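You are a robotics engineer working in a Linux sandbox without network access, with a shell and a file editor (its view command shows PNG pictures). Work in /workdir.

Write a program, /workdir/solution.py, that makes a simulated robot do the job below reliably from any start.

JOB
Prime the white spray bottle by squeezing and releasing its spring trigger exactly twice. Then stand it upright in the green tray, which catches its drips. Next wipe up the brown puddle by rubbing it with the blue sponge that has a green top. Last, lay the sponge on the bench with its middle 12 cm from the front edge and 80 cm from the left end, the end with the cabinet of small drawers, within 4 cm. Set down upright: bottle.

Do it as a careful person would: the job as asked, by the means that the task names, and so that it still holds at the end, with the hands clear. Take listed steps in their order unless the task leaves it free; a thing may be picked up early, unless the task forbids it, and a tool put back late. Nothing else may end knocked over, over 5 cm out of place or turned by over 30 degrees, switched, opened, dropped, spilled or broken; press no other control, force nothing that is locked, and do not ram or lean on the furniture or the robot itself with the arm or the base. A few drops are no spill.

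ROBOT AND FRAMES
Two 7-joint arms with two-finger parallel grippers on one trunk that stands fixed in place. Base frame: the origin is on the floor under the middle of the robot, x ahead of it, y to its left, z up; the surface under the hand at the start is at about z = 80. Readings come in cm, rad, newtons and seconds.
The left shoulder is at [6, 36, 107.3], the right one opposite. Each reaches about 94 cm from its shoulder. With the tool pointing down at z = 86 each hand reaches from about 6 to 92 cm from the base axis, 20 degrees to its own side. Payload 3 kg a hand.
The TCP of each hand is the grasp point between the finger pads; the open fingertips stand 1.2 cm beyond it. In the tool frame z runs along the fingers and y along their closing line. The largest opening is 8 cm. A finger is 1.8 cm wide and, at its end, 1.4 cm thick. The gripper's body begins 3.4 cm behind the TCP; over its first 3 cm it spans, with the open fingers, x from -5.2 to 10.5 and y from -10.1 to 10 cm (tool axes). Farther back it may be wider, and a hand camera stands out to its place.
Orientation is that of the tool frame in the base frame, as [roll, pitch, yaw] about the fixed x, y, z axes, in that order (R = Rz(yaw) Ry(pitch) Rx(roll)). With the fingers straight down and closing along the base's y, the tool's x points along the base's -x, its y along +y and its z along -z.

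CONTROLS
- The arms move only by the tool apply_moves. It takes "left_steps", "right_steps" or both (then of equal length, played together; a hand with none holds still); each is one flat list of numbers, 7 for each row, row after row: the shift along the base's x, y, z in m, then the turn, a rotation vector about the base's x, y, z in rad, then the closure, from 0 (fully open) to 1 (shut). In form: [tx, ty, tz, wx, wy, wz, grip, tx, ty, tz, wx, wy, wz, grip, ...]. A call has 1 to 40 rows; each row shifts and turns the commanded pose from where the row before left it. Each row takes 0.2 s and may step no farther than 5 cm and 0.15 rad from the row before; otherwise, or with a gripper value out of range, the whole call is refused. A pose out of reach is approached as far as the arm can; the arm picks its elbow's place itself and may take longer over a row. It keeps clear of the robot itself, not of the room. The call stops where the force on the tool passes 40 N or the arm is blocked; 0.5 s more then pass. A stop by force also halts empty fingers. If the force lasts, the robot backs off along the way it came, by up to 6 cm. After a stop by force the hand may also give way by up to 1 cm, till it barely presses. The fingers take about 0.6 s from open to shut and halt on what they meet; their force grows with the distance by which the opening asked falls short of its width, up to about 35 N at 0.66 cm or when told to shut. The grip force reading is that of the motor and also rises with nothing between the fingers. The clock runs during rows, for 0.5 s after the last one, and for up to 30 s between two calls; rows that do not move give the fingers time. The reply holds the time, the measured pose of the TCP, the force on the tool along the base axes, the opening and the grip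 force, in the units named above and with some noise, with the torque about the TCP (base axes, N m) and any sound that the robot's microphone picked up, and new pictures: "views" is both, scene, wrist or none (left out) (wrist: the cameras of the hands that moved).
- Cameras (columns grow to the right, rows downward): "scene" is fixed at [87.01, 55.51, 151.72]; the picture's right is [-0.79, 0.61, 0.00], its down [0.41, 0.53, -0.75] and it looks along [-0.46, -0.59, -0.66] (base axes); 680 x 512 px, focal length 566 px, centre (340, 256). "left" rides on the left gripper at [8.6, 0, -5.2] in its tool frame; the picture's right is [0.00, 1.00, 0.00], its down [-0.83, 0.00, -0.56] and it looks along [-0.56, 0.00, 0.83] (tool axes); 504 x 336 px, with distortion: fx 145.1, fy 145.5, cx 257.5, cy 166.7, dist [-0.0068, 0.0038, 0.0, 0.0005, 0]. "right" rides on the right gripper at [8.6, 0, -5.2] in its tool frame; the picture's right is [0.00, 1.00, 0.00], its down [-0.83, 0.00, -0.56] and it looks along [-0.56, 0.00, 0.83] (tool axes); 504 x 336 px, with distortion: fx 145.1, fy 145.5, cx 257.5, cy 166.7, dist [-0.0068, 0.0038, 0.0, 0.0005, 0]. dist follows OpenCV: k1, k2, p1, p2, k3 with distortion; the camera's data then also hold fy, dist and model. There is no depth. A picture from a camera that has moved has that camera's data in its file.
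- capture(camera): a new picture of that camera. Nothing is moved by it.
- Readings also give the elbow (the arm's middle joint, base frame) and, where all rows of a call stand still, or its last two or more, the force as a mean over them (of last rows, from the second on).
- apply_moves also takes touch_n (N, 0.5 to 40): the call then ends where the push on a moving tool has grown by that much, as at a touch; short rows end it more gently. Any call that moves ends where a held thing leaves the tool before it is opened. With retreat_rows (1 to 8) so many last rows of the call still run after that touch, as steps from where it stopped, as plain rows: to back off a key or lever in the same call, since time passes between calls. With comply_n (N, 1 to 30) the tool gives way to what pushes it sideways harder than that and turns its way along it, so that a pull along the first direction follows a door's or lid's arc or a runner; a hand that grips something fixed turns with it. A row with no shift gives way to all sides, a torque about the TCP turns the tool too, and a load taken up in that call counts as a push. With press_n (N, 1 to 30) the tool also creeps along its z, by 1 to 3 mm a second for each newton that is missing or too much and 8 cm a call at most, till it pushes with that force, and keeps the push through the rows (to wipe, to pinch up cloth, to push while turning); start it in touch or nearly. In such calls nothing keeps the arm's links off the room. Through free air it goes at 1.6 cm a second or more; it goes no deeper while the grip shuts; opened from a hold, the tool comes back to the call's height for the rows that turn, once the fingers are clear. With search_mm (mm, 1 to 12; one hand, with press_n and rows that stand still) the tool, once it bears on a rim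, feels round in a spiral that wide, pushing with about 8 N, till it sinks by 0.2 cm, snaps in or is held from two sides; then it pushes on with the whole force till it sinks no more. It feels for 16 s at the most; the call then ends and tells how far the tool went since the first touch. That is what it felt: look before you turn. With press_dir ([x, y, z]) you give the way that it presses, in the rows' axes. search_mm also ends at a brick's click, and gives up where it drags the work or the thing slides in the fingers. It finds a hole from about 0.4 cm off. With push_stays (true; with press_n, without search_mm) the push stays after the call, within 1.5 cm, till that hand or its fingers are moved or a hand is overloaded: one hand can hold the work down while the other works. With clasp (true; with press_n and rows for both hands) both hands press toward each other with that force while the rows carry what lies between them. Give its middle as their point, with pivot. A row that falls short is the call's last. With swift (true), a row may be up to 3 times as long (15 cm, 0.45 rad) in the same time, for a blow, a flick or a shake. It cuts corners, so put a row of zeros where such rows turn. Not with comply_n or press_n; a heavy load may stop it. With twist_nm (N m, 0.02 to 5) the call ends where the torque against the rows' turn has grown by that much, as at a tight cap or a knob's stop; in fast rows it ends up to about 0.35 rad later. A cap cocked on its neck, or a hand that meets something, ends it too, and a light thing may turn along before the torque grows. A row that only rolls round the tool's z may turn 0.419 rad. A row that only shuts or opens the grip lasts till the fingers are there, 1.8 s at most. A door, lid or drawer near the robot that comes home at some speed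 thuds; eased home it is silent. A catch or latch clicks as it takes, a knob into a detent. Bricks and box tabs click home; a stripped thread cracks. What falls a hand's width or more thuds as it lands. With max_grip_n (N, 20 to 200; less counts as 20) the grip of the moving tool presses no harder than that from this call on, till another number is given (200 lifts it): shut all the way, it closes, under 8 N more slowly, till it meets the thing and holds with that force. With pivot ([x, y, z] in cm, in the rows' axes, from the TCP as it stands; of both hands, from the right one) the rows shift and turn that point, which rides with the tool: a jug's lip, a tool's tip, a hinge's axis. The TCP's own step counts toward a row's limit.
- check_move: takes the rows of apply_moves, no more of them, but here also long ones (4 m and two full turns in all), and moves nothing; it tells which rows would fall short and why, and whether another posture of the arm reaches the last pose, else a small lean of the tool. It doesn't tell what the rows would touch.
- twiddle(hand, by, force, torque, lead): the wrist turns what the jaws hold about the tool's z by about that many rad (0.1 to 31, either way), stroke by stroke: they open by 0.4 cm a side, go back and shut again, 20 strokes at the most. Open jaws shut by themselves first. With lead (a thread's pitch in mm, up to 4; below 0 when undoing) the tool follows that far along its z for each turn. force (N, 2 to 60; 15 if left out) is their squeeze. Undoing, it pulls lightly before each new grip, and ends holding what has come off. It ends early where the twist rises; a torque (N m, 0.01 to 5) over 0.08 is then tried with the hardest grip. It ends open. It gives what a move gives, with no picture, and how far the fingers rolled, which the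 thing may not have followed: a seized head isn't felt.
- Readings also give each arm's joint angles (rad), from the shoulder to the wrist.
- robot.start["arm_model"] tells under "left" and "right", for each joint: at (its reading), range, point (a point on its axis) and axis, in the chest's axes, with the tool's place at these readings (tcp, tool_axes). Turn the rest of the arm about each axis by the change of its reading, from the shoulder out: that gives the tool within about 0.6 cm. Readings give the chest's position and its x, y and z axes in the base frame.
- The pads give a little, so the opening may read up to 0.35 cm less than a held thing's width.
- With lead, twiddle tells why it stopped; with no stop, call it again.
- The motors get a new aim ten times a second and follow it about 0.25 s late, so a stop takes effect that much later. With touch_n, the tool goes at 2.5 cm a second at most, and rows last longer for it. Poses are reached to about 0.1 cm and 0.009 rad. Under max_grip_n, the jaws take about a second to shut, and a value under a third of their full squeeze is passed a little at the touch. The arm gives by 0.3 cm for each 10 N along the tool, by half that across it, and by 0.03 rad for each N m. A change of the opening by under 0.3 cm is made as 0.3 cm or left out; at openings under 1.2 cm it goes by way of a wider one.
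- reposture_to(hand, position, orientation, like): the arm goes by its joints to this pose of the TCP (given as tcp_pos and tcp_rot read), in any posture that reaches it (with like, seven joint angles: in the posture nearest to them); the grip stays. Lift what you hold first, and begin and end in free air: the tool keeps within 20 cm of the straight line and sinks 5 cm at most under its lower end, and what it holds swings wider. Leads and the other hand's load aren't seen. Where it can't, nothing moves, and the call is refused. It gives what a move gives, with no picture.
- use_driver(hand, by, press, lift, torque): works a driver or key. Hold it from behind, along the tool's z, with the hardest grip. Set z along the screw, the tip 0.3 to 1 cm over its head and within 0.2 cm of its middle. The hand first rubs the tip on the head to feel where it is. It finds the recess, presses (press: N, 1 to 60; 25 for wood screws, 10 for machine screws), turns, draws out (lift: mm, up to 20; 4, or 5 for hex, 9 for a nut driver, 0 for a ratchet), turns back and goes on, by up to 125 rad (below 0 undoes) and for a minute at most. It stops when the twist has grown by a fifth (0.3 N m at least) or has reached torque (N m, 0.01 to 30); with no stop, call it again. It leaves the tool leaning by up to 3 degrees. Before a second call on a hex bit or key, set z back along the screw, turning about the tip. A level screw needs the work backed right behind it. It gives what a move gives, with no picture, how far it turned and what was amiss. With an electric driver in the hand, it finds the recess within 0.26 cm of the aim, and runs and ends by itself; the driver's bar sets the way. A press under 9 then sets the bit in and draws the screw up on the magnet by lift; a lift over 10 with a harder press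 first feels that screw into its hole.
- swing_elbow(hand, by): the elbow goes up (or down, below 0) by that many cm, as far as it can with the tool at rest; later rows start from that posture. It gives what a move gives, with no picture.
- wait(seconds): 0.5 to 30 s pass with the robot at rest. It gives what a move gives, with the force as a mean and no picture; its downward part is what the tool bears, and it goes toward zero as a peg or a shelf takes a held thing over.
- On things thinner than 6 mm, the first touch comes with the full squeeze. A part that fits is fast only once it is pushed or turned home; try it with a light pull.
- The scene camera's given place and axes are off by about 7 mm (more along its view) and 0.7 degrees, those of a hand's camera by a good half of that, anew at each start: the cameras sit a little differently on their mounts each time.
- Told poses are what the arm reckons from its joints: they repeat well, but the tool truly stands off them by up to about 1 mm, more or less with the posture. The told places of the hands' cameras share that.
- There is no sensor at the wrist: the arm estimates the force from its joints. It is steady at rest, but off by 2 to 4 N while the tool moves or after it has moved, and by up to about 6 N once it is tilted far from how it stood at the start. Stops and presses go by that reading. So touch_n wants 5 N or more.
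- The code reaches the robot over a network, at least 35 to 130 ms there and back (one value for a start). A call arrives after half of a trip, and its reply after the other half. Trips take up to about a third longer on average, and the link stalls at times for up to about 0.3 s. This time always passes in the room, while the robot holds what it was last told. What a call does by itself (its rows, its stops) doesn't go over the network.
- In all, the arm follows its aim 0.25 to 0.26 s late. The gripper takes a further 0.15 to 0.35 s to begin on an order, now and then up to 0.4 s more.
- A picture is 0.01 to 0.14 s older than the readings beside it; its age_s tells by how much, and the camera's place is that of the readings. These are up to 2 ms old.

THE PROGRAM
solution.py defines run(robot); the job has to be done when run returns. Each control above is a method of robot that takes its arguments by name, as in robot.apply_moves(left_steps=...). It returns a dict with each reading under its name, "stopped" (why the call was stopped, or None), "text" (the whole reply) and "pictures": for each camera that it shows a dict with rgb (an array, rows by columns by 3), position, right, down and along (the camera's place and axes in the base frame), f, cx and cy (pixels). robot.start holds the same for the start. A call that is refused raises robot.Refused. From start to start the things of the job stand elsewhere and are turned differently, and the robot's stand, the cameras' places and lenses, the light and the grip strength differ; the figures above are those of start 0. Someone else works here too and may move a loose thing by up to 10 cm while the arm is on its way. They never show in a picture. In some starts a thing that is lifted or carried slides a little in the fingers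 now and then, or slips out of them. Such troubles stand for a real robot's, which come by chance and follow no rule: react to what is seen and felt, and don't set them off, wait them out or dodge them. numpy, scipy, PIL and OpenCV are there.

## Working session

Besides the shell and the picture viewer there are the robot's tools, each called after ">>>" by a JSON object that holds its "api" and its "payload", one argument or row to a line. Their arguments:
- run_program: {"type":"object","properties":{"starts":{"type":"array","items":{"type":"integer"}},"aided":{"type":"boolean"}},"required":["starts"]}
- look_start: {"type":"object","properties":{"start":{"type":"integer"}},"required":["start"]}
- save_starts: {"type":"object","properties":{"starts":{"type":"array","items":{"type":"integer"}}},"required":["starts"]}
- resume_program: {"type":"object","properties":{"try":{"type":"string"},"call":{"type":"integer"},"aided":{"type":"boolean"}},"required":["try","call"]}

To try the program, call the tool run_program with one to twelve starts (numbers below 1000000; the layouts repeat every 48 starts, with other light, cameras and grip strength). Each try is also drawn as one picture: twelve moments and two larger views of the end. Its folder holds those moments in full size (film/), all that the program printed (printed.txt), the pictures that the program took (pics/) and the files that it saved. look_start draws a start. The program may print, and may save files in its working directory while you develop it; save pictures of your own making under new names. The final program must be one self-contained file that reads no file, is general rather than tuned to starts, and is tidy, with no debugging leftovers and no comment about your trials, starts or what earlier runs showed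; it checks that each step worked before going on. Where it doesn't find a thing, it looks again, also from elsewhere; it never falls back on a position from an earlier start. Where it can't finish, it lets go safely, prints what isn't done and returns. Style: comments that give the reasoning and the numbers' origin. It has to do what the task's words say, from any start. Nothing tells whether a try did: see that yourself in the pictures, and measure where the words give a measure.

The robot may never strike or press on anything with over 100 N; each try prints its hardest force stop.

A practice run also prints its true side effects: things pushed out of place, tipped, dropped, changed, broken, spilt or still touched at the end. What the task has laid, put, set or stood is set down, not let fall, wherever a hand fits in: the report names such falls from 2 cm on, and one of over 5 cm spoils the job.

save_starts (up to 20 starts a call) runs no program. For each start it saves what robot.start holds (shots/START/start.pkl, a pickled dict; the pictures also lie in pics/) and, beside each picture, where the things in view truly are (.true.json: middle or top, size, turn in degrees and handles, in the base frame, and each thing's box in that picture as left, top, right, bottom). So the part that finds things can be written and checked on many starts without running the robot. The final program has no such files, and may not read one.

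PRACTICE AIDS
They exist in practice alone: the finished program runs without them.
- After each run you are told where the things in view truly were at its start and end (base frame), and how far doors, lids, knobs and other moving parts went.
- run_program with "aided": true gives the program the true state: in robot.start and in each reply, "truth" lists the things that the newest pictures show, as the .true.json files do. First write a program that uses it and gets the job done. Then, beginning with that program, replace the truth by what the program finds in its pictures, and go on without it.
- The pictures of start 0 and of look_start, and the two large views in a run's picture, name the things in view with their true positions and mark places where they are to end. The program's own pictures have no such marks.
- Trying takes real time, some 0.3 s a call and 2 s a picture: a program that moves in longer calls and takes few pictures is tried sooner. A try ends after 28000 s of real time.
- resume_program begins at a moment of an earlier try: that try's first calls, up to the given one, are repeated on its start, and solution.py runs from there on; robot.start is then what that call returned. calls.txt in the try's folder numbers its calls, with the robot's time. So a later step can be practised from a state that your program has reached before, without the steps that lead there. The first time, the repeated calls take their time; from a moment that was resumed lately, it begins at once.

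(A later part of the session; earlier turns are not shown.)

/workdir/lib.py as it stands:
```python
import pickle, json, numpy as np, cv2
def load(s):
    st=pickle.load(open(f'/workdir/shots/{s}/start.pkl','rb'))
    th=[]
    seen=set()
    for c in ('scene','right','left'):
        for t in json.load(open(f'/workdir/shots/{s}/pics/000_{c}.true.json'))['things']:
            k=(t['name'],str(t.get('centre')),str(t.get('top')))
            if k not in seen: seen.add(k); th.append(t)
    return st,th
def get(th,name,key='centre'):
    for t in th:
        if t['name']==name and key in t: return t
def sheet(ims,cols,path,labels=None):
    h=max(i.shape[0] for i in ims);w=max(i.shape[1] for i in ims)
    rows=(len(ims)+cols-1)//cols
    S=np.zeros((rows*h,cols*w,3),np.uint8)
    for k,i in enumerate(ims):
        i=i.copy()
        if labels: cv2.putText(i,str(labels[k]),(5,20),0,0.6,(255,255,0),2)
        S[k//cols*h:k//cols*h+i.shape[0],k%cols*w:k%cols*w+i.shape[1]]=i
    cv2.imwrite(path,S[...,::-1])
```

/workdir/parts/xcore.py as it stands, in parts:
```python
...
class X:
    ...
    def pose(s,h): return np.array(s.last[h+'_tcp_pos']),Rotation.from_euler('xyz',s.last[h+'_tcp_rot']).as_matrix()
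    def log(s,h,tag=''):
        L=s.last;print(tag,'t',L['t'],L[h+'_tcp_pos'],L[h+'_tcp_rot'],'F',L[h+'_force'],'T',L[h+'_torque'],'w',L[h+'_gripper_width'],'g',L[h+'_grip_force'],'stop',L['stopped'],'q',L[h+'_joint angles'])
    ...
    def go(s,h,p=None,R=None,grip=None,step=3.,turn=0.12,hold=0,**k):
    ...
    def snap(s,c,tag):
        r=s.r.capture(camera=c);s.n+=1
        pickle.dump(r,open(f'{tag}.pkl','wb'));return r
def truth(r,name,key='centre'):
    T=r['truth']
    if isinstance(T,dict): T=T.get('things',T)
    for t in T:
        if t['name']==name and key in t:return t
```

```bash
cd /workdir; cat > parts/00_head.py <<'E'
"""Prime the spray bottle, stand it in the tray, wipe up the puddle, put the sponge away.

Lengths are in cm and angles in rad, in the base frame unless a tool or a thing's own
frame is named. Things are found by fitting coloured outline models to pictures; the hand
cameras do the fine work, after their mounts have been measured on the finger pads.
"""
import itertools
from dataclasses import dataclass

import cv2
import numpy as np
from scipy.ndimage import map_coordinates
from scipy.optimize import minimize
from scipy.spatial.transform import Rotation

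HANDS = ("right", "left")
UP = np.array([0.0, 0.0, 1.0])
BENCH_Z = 80.0      # given height of the top; setting down and wiping go by touch
OPEN = 8.0          # widest opening of the jaws


class Trouble(Exception):
    """A step did not work; the text says what was amiss."""


# ---------------------------------------------------------------------------- geometry

def rotation(vector):
    return Rotation.from_rotvec(vector).as_matrix()


def turn_between(start, end):
    """Rotation vector, about the base axes, that takes one orientation to another."""
    return Rotation.from_matrix(end @ start.T).as_rotvec()


def heading(yaw):
    return np.array([np.cos(yaw), np.sin(yaw), 0.0])


def wrap(angle, period=2 * np.pi):
    return (angle + period / 2) % period - period / 2


def tool_frame(fingers, closing):
    """Orientation whose z runs along `fingers` and whose y runs along `closing`."""
    return np.column_stack([np.cross(closing, fingers), closing, fingers])


def hand_down(yaw, lean=0.0):
    """Fingers down, the camera looking toward `yaw`; `lean` swings the fingers that way."""
    return tool_frame(heading(yaw) * np.sin(lean) - UP * np.cos(lean), heading(yaw + np.pi / 2))


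def box(xs, ys, zs):
    return np.array(list(itertools.product(xs, ys, zs)), float)


def oval(half_x, half_y, z, squareness=2.0):
    """Points round a level superellipse; squareness 2 gives a plain ellipse."""
    angles = np.linspace(0, 2 * np.pi, 20, endpoint=False)
    x, y = (np.sign(v) * np.abs(v) ** (2 / squareness) for v in (np.cos(angles), np.sin(angles)))
    return np.column_stack([half_x * x, half_y * y, np.full(20, z)])


def rounded(half_x, half_y, radius, z):
    """Points round a level rectangle with rounded corners."""
    ring = oval(radius, radius, z)
    return ring + np.sign(ring + 1e-9) * [half_x - radius, half_y - radius, 0]


def slab(profile, half_width):
    """A side profile, given as (x, z) corners, drawn out along y."""
    return np.array([[x, y, z] for x, z in profile for y in (-half_width, half_width)])


E
cat > parts/10_vision.py <<'E'
# ------------------------------------------------------------------------------ things

@dataclass
class Shape:
    """A thing as convex coloured parts, with the origin under its middle on the bench."""
    name: str
    parts: list          # (colour or None, corner points)
    marks: tuple         # the colours that tell it apart; the first is searched for
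    mark_z: float        # height of that first colour over the bench
    period: float        # turn after which it looks the same


# Measured on pictures taken square from the side. The nozzle points along +x and the
# origin lies under the neck.
BOTTLE = Shape("bottle", [
    (None, np.vstack([oval(4.1, 2.6, 0.0, 2.6), oval(4.1, 2.6, 8.0, 2.6)])),       # label
    ("white", np.vstack([oval(4.1, 2.6, 8.0, 2.6), oval(1.4, 1.4, 13.5)])),        # shoulder
    ("white", np.vstack([oval(1.35, 1.35, 13.5), oval(1.35, 1.35, 16.0)])),        # neck
    ("orange", np.vstack([oval(1.6, 1.6, 16.0), oval(1.6, 1.6, 18.0)])),           # collar
    ("orange", np.vstack([oval(1.05, 1.05, 18.0), oval(1.05, 1.05, 19.4)])),       # stem
    ("orange", slab([(3.95, 15.3), (4.45, 15.3), (4.7, 17.3), (4.1, 17.3)], 0.6)),  # trigger
    ("orange", slab([(4.1, 17.3), (4.7, 17.3), (4.1, 20.0), (3.3, 19.9)], 0.6)),
    ("orange", box((4.6, 5.8), (-0.75, 0.75), (20.5, 22.0))),                      # nozzle
    ("white", slab([(-1.6, 19.3), (0.8, 19.4), (4.5, 20.3), (4.5, 22.4), (-1.6, 22.4)], 1.2)),
    ("white", slab([(-1.6, 19.3), (-1.6, 22.4), (-2.6, 21.9), (-3.6, 18.5), (-3.3, 18.1)], 1.2)),
], ("orange",), 17.0, 2 * np.pi)

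TRAY = Shape("tray", [
    ("green", np.vstack([rounded(7.3, 4.8, 0.8, 0.0), rounded(7.5, 5.0, 0.8, 2.2)])),
], ("green",), 1.0, np.pi)

SPONGE = Shape("sponge", [
    ("blue", np.vstack([rounded(4.5, 3.0, 0.7, 0.0), rounded(4.5, 3.0, 0.7, 2.4)])),
    ("green", np.vstack([rounded(4.5, 3.0, 0.7, 2.4), rounded(4.4, 2.9, 0.7, 3.2)])),
], ("green", "blue"), 3.0, np.pi)


@dataclass
class Sighting:
    """Where a thing's origin is, how it is turned, and how well the picture agreed."""
    position: np.ndarray
    axes: np.ndarray
    match: float = 0.0

    @property
    def yaw(self):
        return np.arctan2(self.axes[1, 0], self.axes[0, 0])

    def place(self, points):
        return np.asarray(points, float) @ self.axes.T + self.position


def standing(x, y, yaw):
    return Sighting(np.array([x, y, BENCH_Z]), rotation(UP * yaw))


def gap(one, other):
    """Distance between two sightings, seen from above."""
    return np.linalg.norm((one.position - other.position)[:2])


# ---------------------------------------------------------------------------- pictures

def white_balance(rgb):
    """Colour of grey in a picture: walls, floor and robot are its least warm large share."""
    pixels = cv2.blur(rgb, (5, 5))[::4, ::4].reshape(-1, 3).astype(np.float32)
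    pixels = pixels[(pixels.min(1) > 50) & (pixels.max(1) < 245)]
    warmth = (pixels[:, 0] - pixels[:, 2]) / (pixels[:, 0] + pixels[:, 2])
    low, high = np.percentile(warmth, [10, 35])
    grey = pixels[(warmth >= low) & (warmth <= high)]
    return np.median(grey / grey.mean(1, keepdims=True), axis=0)


class View:
    """A picture with its camera, and how strongly (-1 to 1) each pixel shows each colour."""

    def __init__(self, picture, grey, mount_error=np.zeros(4)):
        axes = np.array([picture["right"], picture["down"], picture["along"]], float)
        self.position = np.array(picture["position"], float) + mount_error[:3] @ axes
        self.axes = rotation(UP * mount_error[3]) @ axes
        self.focal = np.array([picture["f"], picture.get("fy", picture["f"])])
        self.centre = np.array([picture["cx"], picture["cy"]])
        self.dist = np.array(picture.get("dist", np.zeros(5)), float)
        self.size = np.array(picture["rgb"].shape[1::-1])
        self.seen = np.ones(picture["rgb"].shape[:2], np.float32)
        red, green, blue = cv2.split(cv2.GaussianBlur(picture["rgb"] / grey, (0, 0), 0.6))
        self.bright = (red + green + blue) / 3
        # Typical warmth: sponge foam -0.4, greys 0, wood 0.13, orange and puddle over 0.5.
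        # Typical greenness: red things under -0.2, tray and scourer 0.2, all else about 0.
        # Each threshold lies about halfway between a colour and its nearest neighbour.
        self.warmth = (red - blue) / (red + blue + 10)
        self.greenness = (2 * green - red - blue) / (2 * green + red + blue + 20)
        margins = {
            "orange": [(self.warmth - 0.36) / 0.12, (self.greenness + 0.12) / 0.04],
            "white": [(0.07 - np.abs(self.warmth)) / 0.04, (0.06 - self.greenness) / 0.03],
            "green": [(self.greenness - 0.09) / 0.05, (0.2 - self.warmth) / 0.05],
            "blue": [(-0.17 - self.warmth) / 0.08, (0.09 - self.greenness) / 0.05],
        }
        self.colours = {name: np.clip(np.minimum(*pair), -1, 1).astype(np.float32)
                        for name, pair in margins.items()}

    def depth(self, points):
        return (points - self.position) @ self.axes[2]

    def project(self, points):
        local = (points - self.position) @ self.axes.T
        flat = np.clip(local[..., :2] / np.maximum(local[..., 2:], 0.5), -3, 3)
        x, y = flat[..., 0], flat[..., 1]
        r2 = x * x + y * y
        k1, k2, p1, p2, k3 = self.dist
        radial = 1 + r2 * (k1 + r2 * (k2 + r2 * k3))
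        bent = np.stack([x * radial + 2 * p1 * x * y + p2 * (r2 + 2 * x * x),
                         y * radial + 2 * p2 * x * y + p1 * (r2 + 2 * y * y)], -1)
        return bent * self.focal + self.centre

    def at_height(self, pixel, z):
        """Where a pixel's ray meets a level plane (the slight distortion is left out)."""
        ray = np.r_[(pixel - self.centre) / self.focal, 1] @ self.axes
        length = (z - self.position[2]) / ray[2] if abs(ray[2]) > 0.05 else -1
        return self.position + length * ray if length > 0 else None

    def hide(self, solids):
        """Marks what lies behind these convex solids as not seen."""
        for points in solids:
            if self.depth(points).max() > 1:
                outline = cv2.convexHull(np.round(self.project(points)).astype(np.int32))
                cv2.fillConvexPoly(self.seen, outline, 0)

    def from_above(self, layer, xs, ys):
        """A layer resampled on a grid on the bench (rows along x); NaN where not seen."""
        points = np.stack(np.broadcast_arrays(xs[:, None], ys[None, :], BENCH_Z), -1)
        pixels = self.project(points).astype(np.float32)
        pixels[self.depth(points) < 1] = -10
        layer = np.where(self.seen > 0, layer, np.nan).astype(np.float32)
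        return cv2.remap(layer, pixels, None, cv2.INTER_LINEAR, borderValue=np.nan)


class Patch:
    """The part of a view round a thing, enlarged so that outlines fit to under a pixel."""

    def __init__(self, view, shape, near, slack, pixels):
        self.view, self.shape = view, shape
        corners = np.vstack([points for colour, points in shape.parts if colour])
        spread = box(*[(-slack, slack)] * 2, (0,))
        around = view.project((near.place(corners)[:, None] + spread).reshape(-1, 3))
        self.corner = np.clip(around.min(0) - 3, 0, view.size - 8)
        extent = np.clip(around.max(0) + 3, self.corner + 7, view.size - 1) - self.corner
        self.zoom = pixels / np.sqrt(extent.prod())
        warp = np.column_stack([np.eye(2), -self.corner]) * self.zoom
        size = tuple(int(n) for n in np.ceil(extent * self.zoom))
        self.seen = cv2.warpAffine(view.seen, warp, size)
        self.colours = {colour: cv2.warpAffine(view.colours[colour], warp, size) * self.seen
                        for colour in view.colours if any(colour == c for c, _ in shape.parts)}
        self.bounds = np.array([[p.min(0), p.max(0)] for _, p in shape.parts])
        self.points = np.vstack([p for _, p in shape.parts])
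        self.splits = np.cumsum([len(p) for _, p in shape.parts])[:-1]
        self.codes = {colour: n + 2 for n, colour in enumerate(self.colours)} | {None: 1}

    def draw(self, pose):
        """Colour codes of the thing in this pose, its parts painted from far to near."""
        eye = (self.view.position - pose.position) @ pose.axes
        distances = np.linalg.norm(np.clip(eye, self.bounds[:, 0], self.bounds[:, 1]) - eye, axis=1)
        pixels = (self.view.project(pose.place(self.points)) - self.corner) * self.zoom
        outlines = np.split(np.round(pixels * 8).astype(np.int32), self.splits)
        drawing = np.zeros(self.seen.shape, np.uint8)
        for n in np.argsort(-distances):
            code = self.codes[self.shape.parts[n][0]]
            cv2.fillConvexPoly(drawing, cv2.convexHull(outlines[n]), code, shift=3)
        return drawing

    def score(self, pose):
        """Pixels that agree with the pose less those that don't. White counts little, since
        walls and floor are as colourless as the bottle."""
        drawing = self.draw(pose)
        return sum((1 if colour in self.shape.marks else 0.15)
                   * layer[drawing == self.codes[colour]].sum()
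                   for colour, layer in self.colours.items()) / self.zoom ** 2

    def match(self, pose):
        """Overlap over union of the drawn and the seen marks; 0 if too little of them shows."""
        drawing = self.draw(pose)
        cm = self.zoom * self.view.focal[0] / max(self.view.depth(pose.place(self.points)).mean(), 1)
        near = cv2.distanceTransform((drawing == 0).astype(np.uint8), cv2.DIST_L2, 3) < cm
        both = either = 0
        for colour in self.shape.marks:
            drawn = (drawing == self.codes[colour]) & (self.seen > 0.5)
            shown = (self.colours[colour] > 0) & near & (drawing != self.codes[None])
            both += (drawn & shown).sum()
            either += (drawn | shown).sum()
        enough = max(1.5 * cm ** 2, 25 * self.zoom ** 2)
        return both / either if both > enough else 0.0


def best_of(cost, start, steps):
    simplex = np.vstack([np.zeros(len(steps)), np.diag(steps)]) + start
    options = {"initial_simplex": simplex, "xatol": 0.01, "fatol": np.inf, "maxfev": 250}
    return minimize(cost, start, method="Nelder-Mead", options=options).x


def refine(view, shape, near):
    """The standing pose close to `near` that agrees best with the view."""
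    values = np.r_[near.position[:2], near.yaw]
    for slack, pixels, steps in ((3.0, 150, (1.0, 1.0, 0.3)), (1.5, 260, (0.3, 0.3, 0.08))):
        patch = Patch(view, shape, standing(*values), slack, pixels)
        values = best_of(lambda v: -patch.score(standing(*v)), values, steps)
    found = standing(*values)
    found.match = patch.match(found)
    return found


def search(view, shape):
    """The best fit of a standing thing anywhere in the arms' reach, or None."""
    mask = (view.colours[shape.marks[0]] * view.seen > 0).astype(np.uint8)
    _, _, stats, middles = cv2.connectedComponentsWithStats(mask)
    guesses = []
    for area, middle in zip(stats[1:, cv2.CC_STAT_AREA], middles[1:]):
        spot = view.at_height(middle, BENCH_Z + shape.mark_z)
        if spot is None or not (35 < spot[0] < 100 and abs(spot[1]) < 85):
            continue
        if area < 12 or area * (view.depth(spot) / view.focal[0]) ** 2 < 1.5:     # under 1.5 cm2
            continue
        patch = Patch(view, shape, standing(*spot[:2], 0.0), 6.0, 130)
        poses = [standing(*spot[:2], yaw) for yaw in np.arange(0, shape.period, np.pi / 8)]
        poses.sort(key=patch.score, reverse=True)
        other_way = [p for p in poses if abs(wrap(p.yaw - poses[0].yaw, shape.period)) > 1]
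        guesses += [(patch.match(pose), pose) for pose in (poses[0], other_way[0])]
    guesses.sort(key=lambda guess: -guess[0])
    return max((refine(view, shape, pose) for _, pose in guesses[:5]),
               key=lambda found: found.match, default=None)


def hand_solids(width):
    """Fingers and palm in the tool frame, a little over size, as the hand's camera sees them."""
    half = width / 2
    finger = np.vstack([box((-1.0, 1.0), (half - 0.1, half + 1.6), (1.3,)),
                        box((-1.2, 1.2), (half - 0.1, half + 2.9), (-3.6,))])
    return [finger, finger * [1, -1, 1], box((-2.0, 2.0), (-10, 10), (-6.0, -3.3))]


def mount_error(pictures, position, axes):
    """How a hand's camera is shifted (along its own axes) and rolled from its told place.

    The open pads are dark boxes at known places in the tool frame, so their outlines give
    the answer. `position` and `axes` are the tool's at the last picture. Only the pads are
    dark in all the pictures, which sets them off from dark things behind them.
    """
    view = View(pictures[-1], np.ones(3))
    told_position, told_axes = view.position, view.axes
    lightest = np.log(np.max([p["rgb"].mean(2) for p in pictures], axis=0) + 20)
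    pads = [box((-0.92, 0.78), (side * 4.03, side * 4.96), (-0.42, 1.12)) @ axes.T + position
            for side in (-1, 1)]      # as fitted to many pictures of the open hand

    def contrast(error, image):
        view.position = told_position + error[:3] @ told_axes
        view.axes = rotation(UP * error[3] / 10) @ told_axes
        total = 0.0
        for pad in pads:
            corners = cv2.convexHull(view.project(pad).astype(np.float32))[:, 0]
            edges = np.roll(corners, -1, 0) - corners
            lengths = np.linalg.norm(edges, axis=1)
            outward = (edges[:, ::-1] * [1.5, -1.5] / lengths[:, None])[:, None]
            spots = corners[:, None] + edges[:, None] * np.linspace(0.1, 0.9, 6)[:, None]
            outside, inside = (map_coordinates(image, (spots + s * outward).T[::-1], order=1)
                               for s in (1, -1))
            total += np.tanh((outside - inside) / 0.8).mean(0) @ lengths / lengths.sum()
        return total / 2

    # The grid spans about four times the stated error of the mount.
    soft, sharp = (cv2.GaussianBlur(lightest, (0, 0), sigma) for sigma in (2, 1))
    across = np.arange(-0.8, 0.9, 0.2)
    grid = itertools.product(across, across, np.arange(-1.8, 1.9, 0.3), [0])
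    error = max(map(np.array, grid), key=lambda e: contrast(e, soft))
    error = best_of(lambda e: -contrast(e, sharp), error, [0.1] * 4)
    return error / [1, 1, 1, 10] if contrast(error, sharp) > 0.35 else None


E
cat > tvis.py <<'E'
from lib import *
import time,sys
exec(open('parts/00_head.py').read()+open('parts/10_vision.py').read())
np.set_printoptions(precision=2,suppress=True,linewidth=170)
def tool(st,h): return np.array(st[h+'_tcp_pos']),Rotation.from_euler('xyz',st[h+'_tcp_rot']).as_matrix()
def true(th):
    b=get(th,'bench cleaner bottle');a=np.radians(b['yaw']+180);c=np.array(b['centre'])-.85*heading(a)
    t=get(th,'passed parts tray','top');sp=get(th,'sponge');k=np.array(sp['corners'])[:,:2]
    return {'bottle':standing(*c[:2],a),'tray':standing(*t['top'][:2],np.radians(t['yaw'])),'sponge':standing(*sp['centre'][:2],0)}
def views(st):
    V={}
    for c,p in st['pictures'].items():
        g=white_balance(p['rgb'])
        if c=='scene': V[c]=View(p,g)
        else:
            P,R=tool(st,c);e=mount_error([p],P,R)
            V[c]=View(p,g,e);V[c].hide([s@R.T+P for s in hand_solids(8)])
    return V
if __name__=='__main__':
  for s in range(int(sys.argv[1]),int(sys.argv[2])):
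    st,th=load(s);T=true(th);V=views(st);o=f'{s:2} '
    for sh,cams in ((BOTTLE,('scene','right')),(TRAY,('scene','right')),(SPONGE,('scene','left'))):
        for c in cams:
            f=search(V[c],sh)
            if f is None: o+='      none        ';continue
            e=f.position-T[sh.name].position
            o+=f'{e[0]:5.1f}{e[1]:5.1f}{np.degrees(wrap(f.yaw-T[sh.name].yaw,sh.period)):4.0f} {f.match:.2f}'[:19]+' '
        o+='|'
    print(o,flush=True)
E
time (python3 tvis.py 0 24 > v/o1 & python3 tvis.py 24 48 > v/o2; wait); cat v/o1 v/o2
```

```text
 0   0.7  1.5   2 0.85   0.0  0.0   2 0.84 |  0.7  2.0  -0 0.85  -0.2  0.0  -0 0.99 |  0.3  0.8   1 0.95   0.5  0.0  -0 0.93 |
 1  -0.3 -0.8   3 0.71 -11.8  4.3 113 0.49 |  0.5 -0.4   1 0.97  -0.2  0.0   2 0.95 | -0.7 -0.4 -55 0.94   0.4 -0.5 -56 0.83 |
 2   0.1 -0.7  -2 0.88   0.2 -0.2   2 0.80 |  0.1 -1.3  -0 0.98  -0.1 -0.0  -0 0.99 |  0.1 -0.1 -47 0.91   0.1 -0.2 -46 0.93 |
 3  -0.1  0.1  -1 0.78   0.2  0.1   1 0.90 |  0.2  0.1   0 0.97  -0.0 -0.1  -1 0.98 | -0.4  0.2 -31 0.95   0.1 -0.4 -31 0.92 |
 4   0.1 -1.4  -1 0.81   0.0  0.1   1 0.90 |  0.1 -1.8  -0 0.98   0.1  0.1   0 0.99 |  0.4 -1.2  24 0.90   0.2 -0.2  25 0.95 |
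 5   0.2 -0.6   2 0.83   0.3 -0.1  -0 0.86 | 13.2 69.9 -67 0.49  -0.0  0.0   0 0.99 |  0.0  0.1 -89 0.91   0.1 -0.2 -89 0.91 |
 6   0.1  0.1   4 0.77   0.0 -0.0  -1 0.81 | -0.1  0.4  -0 0.97  -0.4  0.1  -1 0.96 | -0.4 -0.0 -28 0.94  -0.2 -0.0 -28 0.91 |
 7   2.1  2.6  -4 0.83   0.2 -0.0  -1 0.73 |  1.5  2.0   1 0.95   0.7 -0.1   4 0.86 |  0.9  1.1 -89 0.95   0.1 -0.1  90 0.95 |
 8  -0.5 -0.4   1 0.80   0.2  0.0  -2 0.70 | -0.7 -0.6  -0 0.98  -0.2  0.1  -0 0.96 | -0.1 -0.4  90 0.88  -0.1 -0.2  90 0.93 |
 9  -0.2  0.6   1 0.67   0.6 -0.2  -2 0.79 |  0.2  0.8   0 0.98  -0.2 -0.5  -0 0.94 | -0.3  0.8 -89 0.96  -0.0 -0.1 -90 0.92 |
10   0.5  0.3  -0 0.77   0.1  0.3   1 0.84 |  0.7  0.5   0 0.96  -0.0  0.0   1 0.99 |  0.2 -0.2 -90 0.97  -0.1 -0.3  90 0.93 |
11   0.9 -0.3  -3 0.76  -0.1  0.1   2 0.87 |  0.8 -1.0  -1 0.99  -0.4  0.5   0 0.95 |  1.8 -0.9  89 0.94   0.2 -0.1  90 0.93 |
12   1.6 -0.2  -1 0.76 -13.1  7.7-157 0.46 |  1.4  0.4  -1 0.92  -0.0 -0.2  -1 0.99 |  2.3 -1.1  89 0.95  -0.2 -0.1  90 0.94 |
13  -0.9 -0.7   1 0.94   0.1  0.0  -3 0.78 | -0.7 -0.7  -0 0.98   0.0 -0.0  -0 0.98 | -0.8 -0.1 -90 0.90  -0.0  0.1  89 0.93 |
14  -2.8  2.1  -2 0.75  -0.0  0.2  -1 0.83 | -3.5  3.0  -0 0.98  -0.1  0.1  -0 0.99 | -2.7  2.2  90 0.91   0.2 -0.3  89 0.92 |
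15  -0.7  0.6   1 0.88   0.1 -0.1   4 0.65 | -0.5  0.7   0 0.99   0.1 -0.0   0 0.94 | -0.3  0.6  90 0.94  -0.2 -0.3  89 0.94 |
16  -1.1 -2.7  -5 0.83  -0.7 -0.2   2 0.73 | -1.9 -3.5  -7 0.90  -0.6 -0.0   0 0.97 | -1.0 -2.0  90 0.93  -0.1 -0.3  90 0.89 |
17  -0.4 -0.3   3 0.86 -20.8 -0.8 168 0.43 |  0.2  0.0   1 0.96  -0.3 -0.1   0 0.98 | -0.8  0.1  67 0.91   0.0 -0.1  66 0.95 |
18  -0.5  0.9   1 0.79   0.0 -0.0  -1 0.73 | -0.9  1.0  -1 0.93  -0.2  0.1  -0 0.95 | -0.5  0.6 -90 0.95   0.1 -0.4  90 0.92 |
19  -0.9  2.4   1 0.90   0.1 -0.2  -2 0.83 | -1.0  2.1   1 0.98  -0.1 -0.1  -0 0.98 | -1.5  3.4  73 0.94   0.0 -0.1  71 0.95 |
20  -2.3  0.3  -1 0.84  -0.4 -0.4   1 0.73 | -2.5  0.4   0 0.93  -0.5 -0.3  -1 0.94 | -1.9  1.1  49 0.93  -0.1 -0.3  49 0.95 |
21   0.4 -0.6  -1 0.86  -0.3  0.1  -9 0.69 |  0.5 -0.6   0 0.98  -0.4  0.1   0 0.99 |  0.3 -0.6 -90 0.91   0.1  0.1 -89 0.91 |
22   0.9  1.0  -2 0.82   0.4  0.1   3 0.86 |  1.0  1.1  -1 0.87  -0.2  0.1   0 0.98 |  1.7  0.4  89 0.95   0.3 -0.0 -90 0.94 |
23  -1.1 -0.4  -3 0.88  -0.5  0.0   4 0.72 | -1.1 -0.8  -1 0.98  -0.4  0.1  -0 0.98 | -0.3 -0.0  90 0.92  -0.0 -0.1  90 0.93 |
24  -0.5  0.3   1 0.85 -16.9 -4.9  58 0.25 | -0.7  0.4  -1 0.80   0.2 -0.4  -0 0.93 | -0.7  0.5 -56 0.91   0.0  0.0 -56 0.94 |
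25   0.4  0.0   0 0.90  -8.9  3.1-158 0.52 |  0.8 -0.0   0 0.85  -0.0 -0.1  -1 0.99 |  1.1  0.4 -27 0.92   0.2 -0.3 -24 0.84 |
26   0.1 -1.0   3 0.76  -0.1 -0.1  -0 0.82 |  0.5 -0.9  -0 0.94  -0.2 -0.3  -1 0.86 |  0.3 -0.6 -83 0.93  -0.2  0.0 -84 0.97 |
27  -1.7  0.4  -2 0.62  -2.7 -3.4 -35 0.65 | -1.8  0.1   0 0.98  -0.0 -0.3  -0 0.94 | -2.2  0.4  12 0.96  -0.0 -0.2  12 0.92 |
28   0.4 -1.3  -4 0.57  -0.5 -0.1  -5 0.72 |  0.2 -1.5   0 0.99  -0.4 -0.1   0 0.98 |  0.0 -1.8 -42 0.88  -0.3 -0.2 -42 0.89 |
29  -1.0  2.5  -2 0.75   0.1  0.1  -1 0.90 | -1.0  1.9  -0 0.98  -0.4 -0.1  -0 0.98 | -0.9  2.7  90 0.96  -0.0  0.1 -89 0.91 |
30   0.8 -0.2   4 0.78   0.2 -0.2   2 0.80 |  0.9  0.2  -0 0.91  -0.3 -0.1  -0 0.97 |  1.1  0.0 -89 0.95   0.1 -0.3 -90 0.94 |
31  -2.4  1.2  -0 0.62   3.0  2.6 146 0.59 | -2.4  1.1  -1 0.99   0.0  0.1  -1 0.98 | -2.4  1.4  90 0.94   0.1 -0.0  90 0.94 |
32   1.0  0.6   0 0.77 -25.7 -9.6-151 0.38 |  1.7  1.1   0 0.96  -0.1  0.5   0 0.93 |  1.1  0.5 -89 0.94   0.0  0.0  90 0.93 |
33  -2.1 -1.0   1 0.81   0.3  0.1   1 0.83 | -2.0 -1.1   1 0.99  -0.2  0.1   0 0.98 | -2.0 -0.9  43 0.95  -0.2  0.0  43 0.91 |
34  -1.0 -1.2  -0 0.87   0.1 -0.1  -1 0.74 | -0.8 -0.2   0 0.99  -0.4 -0.2  -0 0.99 | -1.1 -0.0 -89 0.91  -0.2 -0.3  89 0.91 |
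35   2.5  0.4  65 0.46  -0.1 -0.0   4 0.73 |  1.5  3.3  -1 0.90   0.1  0.2  -0 0.97 |  1.3  1.7 -90 0.96   0.1  0.2 -90 0.95 |
36  -0.9  0.0 -16 0.49   2.6 26.5  23 0.60 | -4.6 45.9 -54 0.98  -0.2 -0.3   0 0.96 | -0.7 -0.1  -3 0.96  -0.1 -0.2  -5 0.89 |
37   1.0  1.1  -2 0.85 -22.1 -7.6-125 0.52 |  1.6  1.2   0 0.97  -0.0 -0.4  -0 0.98 |  1.2  1.0 -25 0.93   0.2 -0.3 -26 0.94 |
38  -0.8  0.1   1 0.81   0.1 -0.2   6 0.69 | -0.7  0.5   0 0.97  -0.5 -0.3   0 0.97 | -1.0  0.4 -90 0.93  -0.0 -0.1  89 0.94 |
39   1.1 -1.3   2 0.82   0.0 -0.1  -2 0.78 |  1.8 -2.2   0 0.96  -0.2  0.1  -0 0.98 |  1.4 -0.3  49 0.83  -0.0 -0.1  49 0.93 |
40   0.6  0.3  -1 0.77  -0.0  0.1  -0 0.65 |  0.9  0.6  -0 0.97  -0.1  0.1  -0 0.98 |  0.8  0.4 -89 0.93  -0.1  0.1 -90 0.95 |
41  -0.1  0.8   1 0.87 -19.8 -2.0-159 0.42 | -0.2  1.2   1 0.92  -0.6  0.1   0 0.95 |  0.1  0.7  90 0.94  -0.3 -0.2  90 0.89 |
42  -1.3 -0.0   3 0.78   0.1  0.1  -1 0.68 | -1.2 -0.1  -0 0.89   0.2  0.3  -0 0.95 | -0.9  0.6  88 0.94  -0.1 -0.5  87 0.93 |
43  -0.6 -0.6   1 0.82   0.3  0.0   1 0.83 | -0.4 -0.3  -1 0.97  -0.1 -0.0  -1 0.98 |  0.1  0.5 -90 0.89   0.3 -0.0  90 0.92 |
44  -0.8  9.3-142 0.56   0.3 -0.0  -3 0.63 | -0.3 -1.3   0 0.96  -0.1 -0.1  -0 0.98 | -0.8 -1.4  67 0.97  -0.3  0.3  68 0.86 |
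45  28.6 44.8 112 0.76   0.3  0.1  -0 0.79 | -2.0  0.2  -0 0.98  -0.4 -0.2  -0 0.97 | -1.5  0.7  90 0.95   0.3 -0.2 -89 0.84 |
46  -2.8  0.0  -1 0.83   0.2  0.3   1 0.78 | -2.5  0.1  -0 0.98   0.2  0.1  -0 0.97 | -1.6  0.6  81 0.93  -0.0 -0.2  81 0.93 |
47  -0.7 -0.8   2 0.68   0.1  0.2   4 0.84 | -0.7 -1.0   0 0.97   0.1  0.1   0 0.98 | -0.7 -1.0 -89 0.93   0.1 -0.3  90 0.91 |
real	0m55.454s
user	1m44.214s
sys	0m0.826s
```

```bash
cd /workdir; cat > parts/e3.py <<'E'
def st(r,*names):
    o=[]
    for n in names:
        t=truth(r,n)
        o.append(t and {k:v for k,v in t.items() if k in('centre','yaw','tilt','top_z','corners')})
    print('   ',o,[l for l in r['text'].split('\n') if not l.startswith(('left_','right_','chest','t:','truth','right j','left j'))])
def run(robot):
    x=X(robot);h='left'
    p=robot.start['pictures'][h];g=white_balance(p['rgb']);e=mount_error([p],*x.pose(h));v=View(p,g,e)
    sp=search(v,SPONGE);print(sp.position,sp.yaw,sp.match)
    xs=np.arange(45,80,.25);ys=np.arange(-5,30,.25)
    m=(v.from_above(v.warmth,xs,ys)>0.3).astype(np.uint8)
    n,lab,stt,mid=cv2.connectedComponentsWithStats(m);k=1+np.argmax(stt[1:,4]);pc=np.array([xs[0]+mid[k][1]*.25,ys[0]+mid[k][0]*.25,80]);print('puddle',pc,stt[k]*.25)
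    yaw=wrap(sp.yaw,np.pi);R=hand_down(yaw);c=sp.position
    x.go(h,c+UP*14,R);x.log(h);x.snap(h,'a0')
    x.go(h,c+UP*6,R);x.snap(h,'a1')
    x.go(h,c+UP*2.2,R,step=1,hold=2);x.log(h);x.snap(h,'a2')
    for w in (5.5,5,4.5,4):
        r=x.go(h,grip=1-w/8,hold=3,views='wrist');x.log(h,f'w{w}');st(r,'sponge')
    r=x.go(h,c+UP*6,R,views='wrist');x.log(h);st(r,'sponge');x.snap(h,'a3')
    R=hand_down(0)
    r=x.go(h,pc+UP*6,R,hold=3,views='wrist');x.log(h);st(r,'sponge');x.snap(h,'a4')
    r=x.go(h,pc+UP*1.5,R,step=.5,touch_n=5,views='wrist');x.log(h);st(r,'sponge')
    G=x.grip[h]
    r=x.rows(h,[[0]*6+[G]]*5,press_n=8,views='wrist');x.log(h);st(r,'sponge')
    for k in range(3):
        rows=[[0,.01,0,0,0,0,G]]*3+[[0,-.01,0,0,0,0,G]]*6+[[0,.01,0,0,0,0,G]]*3
        r=x.rows(h,rows,press_n=8,views='wrist');x.log(h);st(r,'sponge');x.snap('scene',f'w{k}')
    r=x.go(h,pc+UP*6+[8,8,0],R,views='wrist');x.log(h);st(r,'sponge');x.snap(h,'a5');x.snap('scene','w3')
    r=x.go(h,[62,30,86],R);r=x.go(h,[62,30,81.5],R,step=.5,touch_n=5,views='wrist');x.log(h);st(r,'sponge')
    r=x.go(h,grip=0,hold=3,views='wrist');r=x.go(h,[55,45,110],R,views='wrist');st(r,'sponge')
    h='right';B='bench cleaner bottle'
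    b=truth(robot.start,B);a=np.radians(b['yaw']+180);c=np.array(b['centre'])-.85*heading(a);c[2]=100.7
    R=hand_down(wrap(a,np.pi))
    x.go(h,x.pose(h)[0]+UP*8);x.go(h,c+UP*10,R);x.snap(h,'b0');x.go(h,c+UP*4,R);x.snap(h,'b1');x.go(h,c,R,step=1,hold=2);x.log(h);x.snap(h,'b2')
    r=x.go(h,grip=1,hold=3,views='wrist');x.log(h);st(r,B)
    r=x.go(h,c+UP*3.5,R,step=1,hold=3,views='wrist');x.log(h);st(r,B);x.snap(h,'b3')
    t=truth(robot.start,'passed parts tray','top');R=hand_down(wrap(np.radians(t['yaw']),np.pi));c=np.array(t['top']);c[2]=101
    r=x.go(h,c+UP*3.2,R,step=2,hold=3,views='wrist');x.log(h);st(r,B);x.snap(h,'b4')
    r=x.go(h,c-UP,R,step=.4,touch_n=6,views='wrist');x.log(h);st(r,B)
    r=x.go(h,grip=0,hold=3,views='wrist');x.log(h);st(r,B)
    r=x.go(h,c+UP*12,R,views='wrist');x.log(h);st(r,B);x.snap(h,'b5')
    print('\n'*3+' '*1500)
E
cat parts/00_head.py parts/10_vision.py parts/xcore.py parts/e3.py > solution.py
```

```text
(no output)
```

>>> {"api": "run_program", "payload": {
  "starts": [4],
  "aided": true
}}

```text
start 4: the program ran to its end; ended at 63 s after 45 calls; force stops 0; side effects: none; picture: runs/006_start4/film.png
truly, at the start (base frame, cm): bench cleaner bottle trigger middle [61.9, -14.9, 98.0], turned to -0.0 degrees (shut 0.0, open 20.0); bench cleaner bottle middle [59.5, -13.0, 91.2], turned 143.0 degrees; passed parts tray top [69.6, -39.2, 80.3], turned -57.0 degrees; sponge middle [71.1, 13.6, 81.6]; workbench front strip top [67.5, 15.0, 80.0], turned -90.0 degrees; passed parts tray middle [69.6, -39.2, 81.1], turned -57.0 degrees; power bank middle [86.1, 18.7, 80.7], turned -85.0 degrees; cable tie middle [86.6, 6.5, 80.2], turned 91.0 degrees
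truly, at the end (base frame, cm): bench cleaner bottle trigger middle [71.8, -42.5, 98.4], turned to -0.0 degrees (shut 0.0, open 20.0); bench cleaner bottle middle [70.1, -39.9, 91.6], turned 123.0 degrees; sponge middle [61.2, 30.3, 81.6]; workbench front strip top [67.5, 15.0, 80.0], turned -90.0 degrees; passed parts tray middle [69.6, -39.2, 81.1], turned -57.0 degrees; soldering iron middle [97.3, -38.0, 84.0], turned -90.0 degrees; iron cord middle [94.1, -48.2, 80.8]; iron stand middle [98.0, -38.0, 82.5], turned -90.0 degrees; servo holder middle [88.5, 51.0, 80.8], turned -90.0 degrees
truly, parts that move: bench cleaner bottle trigger turns from 0 (shut) to 20 (open) degrees: -0 at the start, -0 to -0 on the way, -0 at the end
41, 0.0, 2.147] F [1.2, 0.5, -5.4] T [-0.06, 0.07, 0.2] w 2.39 g 45.4 stop stopped in row 10 (right hand): the force on the tool changed by as much as was asked; the commanded pose now lies on the row's line, as far along as the tool got q [-0.024, 0.323, -0.03, 1.792, 0.012, 1.026, 0.935]
    [{'centre': [70.1, -39.9, 91.6], 'yaw': 123.0, 'tilt': 0}] ["stopped in row 10 (right hand): the force on the tool changed by as much as was asked; the commanded pose now lies on the row's line, as far along as the tool got"]
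 t 61.2 [69.68, -39.19, 101.11] [3.14, 0.002, 2.147] F [1.1, -0.3, -1.2] T [-0.06, 0.09, 0.09] w 7.97 g 0.0 stop None q [-0.023, 0.321, -0.03, 1.796, 0.01, 1.023, 0.937]
    [{'centre': [70.1, -39.9, 91.6], 'yaw': 123.0, 'tilt': 0}] []
 t 62.6 [69.52, -39.21, 113.0] [3.141, -0.004, 2.147] F [-0.7, 0.6, -1.0] T [-0.04, -0.12, 0.0] w 7.97 g 0.0 stop None q [-0.021, 0.244, -0.035, 1.595, 0.012, 1.304, 0.937]
    [{'centre': [70.1, -39.9, 91.6], 'yaw': 123.0, 'tilt': 0}] []
```

```bash
cd /workdir; d=$(ls -d runs/* | tail -1); echo $d; cut -c1-420 $d/printed.txt | sed 's/ T \[[^]]*\]//; s/ q \[[^]]*\]//; s/; the commanded pose is now the measured one//' | grep -v '^ *$' | head -60
```

```text
runs/006_start4
[71.25027215 13.41303096 80.        ] 0.429602012070874 0.952334344719585
puddle [65.71395349  4.77209302 80.        ] [  5.5   16.75   8.75   8.25 215.  ]
 t 2.8 [71.25, 13.43, 93.95] [3.138, -0.007, -2.713] F [0.9, -0.7, 1.2] w 8.0 g 0.0 stop None
 t 6.2 [71.24, 13.41, 82.22] [-3.135, 0.0, -2.712] F [-0.7, 1.0, 0.5] w 8.0 g 0.1 stop None
w5.5 t 8.7 [71.23, 13.43, 82.25] [-3.14, -0.003, -2.707] F [-0.3, 0.8, 0.4] w 5.45 g 4.2 stop stopped in row 4 (left hand): the held thing left the tool
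    [{'centre': [71.2, 13.5, 81.6], 'corners': [[76.5, 12.6, 82.9], [73.9, 18.1, 80.3], [65.9, 14.4, 82.9], [68.4, 8.9, 82.9]], 'top_z': 83.2}] ['stopped in row 4 (left hand): the held thing left the tool']
w5 t 9.7 [71.23, 13.43, 82.26] [-3.14, -0.003, -2.707] F [-0.4, 0.9, 0.6] w 4.76 g 5.6 stop stopped in row 2 (left hand): the held thing left the tool
    [{'centre': [71.2, 13.5, 81.6], 'corners': [[76.4, 12.5, 80.3], [73.9, 18.1, 80.3], [65.9, 14.4, 80.3], [68.4, 8.9, 80.3]], 'top_z': 83.2}] ['stopped in row 2 (left hand): the held thing left the tool']
w4.5 t 10.5 [71.21, 13.46, 82.27] [-3.14, -0.003, -2.707] F [-0.4, 0.8, 0.6] w 4.31 g 6.5 stop stopped in row 2 (left hand): the held thing left the tool
    [{'centre': [71.2, 13.5, 81.7], 'corners': [[76.4, 12.5, 80.4], [73.8, 18.1, 80.4], [65.9, 14.4, 80.4], [68.5, 8.9, 80.4]], 'top_z': 83.3}] ['stopped in row 2 (left hand): the held thing left the tool']
w4 t 11.5 [71.2, 13.46, 82.29] [-3.14, -0.003, -2.707] F [-0.3, 0.8, 0.7] w 3.9 g 8.0 stop stopped in row 1 (left hand): the held thing left the tool
    [{'centre': [71.2, 13.5, 81.7], 'corners': [[76.3, 12.4, 80.4], [73.8, 18.1, 80.4], [66.0, 14.5, 80.4], [68.6, 8.9, 80.4]], 'top_z': 83.3}] ['stopped in row 1 (left hand): the held thing left the tool']
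 t 12.5 [71.3, 13.41, 85.93] [-3.14, -0.003, -2.707] F [0.9, -0.4, 0.5] w 3.89 g 7.4 stop None
    [{'centre': [71.2, 13.4, 85.2], 'corners': [[76.4, 12.3, 83.9], [73.8, 18.0, 83.9], [66.1, 14.4, 84.0], [68.6, 8.8, 84.0]], 'top_z': 86.9}] []
 t 14.9 [65.67, 4.78, 86.06] [3.138, 0.004, 3.132] F [2.0, -0.7, -0.2] w 3.89 g 7.9 stop None
    [{'centre': [65.6, 4.8, 85.3], 'corners': [[69.8, 1.6, 84.1], [69.9, 7.9, 84.1], [61.4, 8.0, 84.1], [61.3, 1.8, 86.6]], 'top_z': 87.0}] []
 t 17.8 [65.73, 4.7, 82.13] [-3.136, 0.0, -3.142] F [0.3, 0.0, 2.3] w 3.9 g 7.9 stop stopped in row 10 (left hand): the force on the tool changed by as much as was asked; the commanded pose now lies on the row's line, as far along as the tool got
    [{'centre': [65.7, 4.8, 81.6], 'corners': [[69.9, 1.7, 80.4], [70.0, 7.8, 80.3], [61.4, 7.9, 80.3], [61.4, 1.7, 82.9]], 'top_z': 83.3}] ["stopped in row 10 (left hand): the force on the tool changed by as much as was asked; the commanded pose now lies on the row's line, as far along as the tool got"]
 t 19.4 [65.76, 4.72, 81.91] [-3.136, 0.004, 3.141] F [0.8, 0.2, 6.2] w 3.9 g 8.1 stop None
    [{'centre': [65.7, 4.8, 81.6], 'corners': [[69.9, 1.7, 80.3], [70.0, 7.8, 80.3], [61.4, 7.8, 80.3], [61.3, 1.7, 80.3]], 'top_z': 83.3}] []
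 t 22.4 [65.72, 4.55, 81.7] [-3.131, 0.003, 3.141] F [-0.5, -2.2, 8.0] w 3.9 g 7.7 stop None
    [{'centre': [65.6, 4.5, 81.6], 'corners': [[69.9, 1.5, 80.4], [69.9, 7.6, 82.8], [61.4, 7.7, 82.9], [61.3, 1.5, 80.4]], 'top_z': 83.3}] []
 t 25.6 [65.71, 4.62, 81.63] [-3.133, 0.003, 3.141] F [0.8, -3.0, 8.5] w 3.9 g 8.3 stop None
    [{'centre': [65.6, 4.6, 81.6], 'corners': [[69.9, 1.5, 80.4], [69.9, 7.7, 82.9], [61.4, 7.8, 82.9], [61.3, 1.6, 80.4]], 'top_z': 83.3}] []
 t 28.7 [65.7, 4.53, 81.51] [-3.131, 0.003, 3.14] F [0.8, -3.0, 7.1] w 3.9 g 8.3 stop None
    [{'centre': [65.6, 4.5, 81.6], 'corners': [[69.9, 1.5, 80.3], [69.9, 7.6, 82.8], [61.4, 7.7, 82.9], [61.3, 1.5, 80.4]], 'top_z': 83.3}] []
 t 30.4 [73.72, 13.05, 85.65] [3.136, -0.007, -3.134] F [0.5, 0.5, -0.9] w 3.9 g 7.9 stop None
    [{'centre': [73.6, 13.1, 85.1], 'corners': [[77.9, 10.0, 86.3], [78.0, 16.1, 86.3], [69.4, 16.2, 83.8], [69.3, 10.0, 86.4]], 'top_z': 86.7}] []
 t 35.5 [62.01, 29.92, 81.7] [3.14, 0.0, 3.14] F [1.7, 1.7, 4.5] w 3.9 g 8.0 stop None
    [{'centre': [61.9, 30.0, 81.6], 'corners': [[66.2, 26.9, 80.3], [66.3, 33.0, 80.3], [57.6, 33.1, 80.3], [57.6, 26.9, 81.7]], 'top_z': 83.3}] []
    [{'centre': [61.2, 30.3, 81.6], 'corners': [[65.9, 32.8, 82.9], [57.0, 33.7, 82.9], [56.4, 27.7, 82.9], [65.3, 26.9, 82.9]], 'top_z': 83.2}] []
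 t 47.4 [58.84, -12.57, 100.69] [-3.138, 0.0, 2.496] F [1.0, 1.0, 0.3] w 8.0 g 0.1 stop None
 t 49.8 [58.84, -12.57, 100.69] [-3.138, 0.0, 2.496] F [1.0, 0.8, 0.1] w 2.39 g 44.8 stop None
    [{'centre': [59.5, -13.1, 91.2], 'yaw': 143.0, 'tilt': 0}] []
 t 51.8 [58.82, -12.47, 104.14] [-3.138, 0.0, 2.496] F [-0.5, -0.7, -7.9] w 2.39 g 44.8 stop None
    [{'centre': [59.4, -13.0, 94.7], 'yaw': 143.0, 'tilt': 0}] []
 t 56.1 [69.64, -39.13, 104.15] [3.14, 0.0, 2.147] F [-0.2, -0.8, -6.3] w 2.39 g 44.9 stop None
    [{'centre': [70.1, -39.8, 94.7], 'yaw': 123.0, 'tilt': 0}] []
 t 58.8 [69.72, -39.23, 101.08] [-3.141, 0.0, 2.147] F [1.2, 0.5, -5.4] w 2.39 g 45.4 stop stopped in row 10 (right hand): the force on the tool changed by as much as was asked; the commanded pose now lies on the row's line, as far along as the tool got
    [{'centre': [70.1, -39.9, 91.6], 'yaw': 123.0, 'tilt': 0}] ["stopped in row 10 (right hand): the force on the tool changed by as much as was asked; the commanded pose now lies on the row's line, as far along as the tool got"]
 t 61.2 [69.68, -39.19, 101.11] [3.14, 0.002, 2.147] F [1.1, -0.3, -1.2] w 7.97 g 0.0 stop None
    [{'centre': [70.1, -39.9, 91.6], 'yaw': 123.0, 'tilt': 0}] []
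 t 62.6 [69.52, -39.21, 113.0] [3.141, -0.004, 2.147] F [-0.7, 0.6, -1.0] w 7.97 g 0.0 stop None
    [{'centre': [70.1, -39.9, 91.6], 'yaw': 123.0, 'tilt': 0}] []
```

```bash
cd /workdir; cat >> lib.py <<'E'
def snaps(d,names,cols,path='/workdir/v/a.png',k=1.0):
    ims=[list(pickle.load(open(f'{d}/{n}.pkl','rb'))['pictures'].values())[0]['rgb'] for n in names]
    ims=[cv2.resize(i,(int(504*k),int(336*k)),interpolation=cv2.INTER_AREA) for i in ims]
    sheet(ims,cols,path,names)
E
python3 -c "
from lib import *
snaps('runs/006_start4','a0 a2 a4 a5 w0 w2 w3 b0 b2 b3 b4 b5'.split(),4)"
```

```text
(no output)
```

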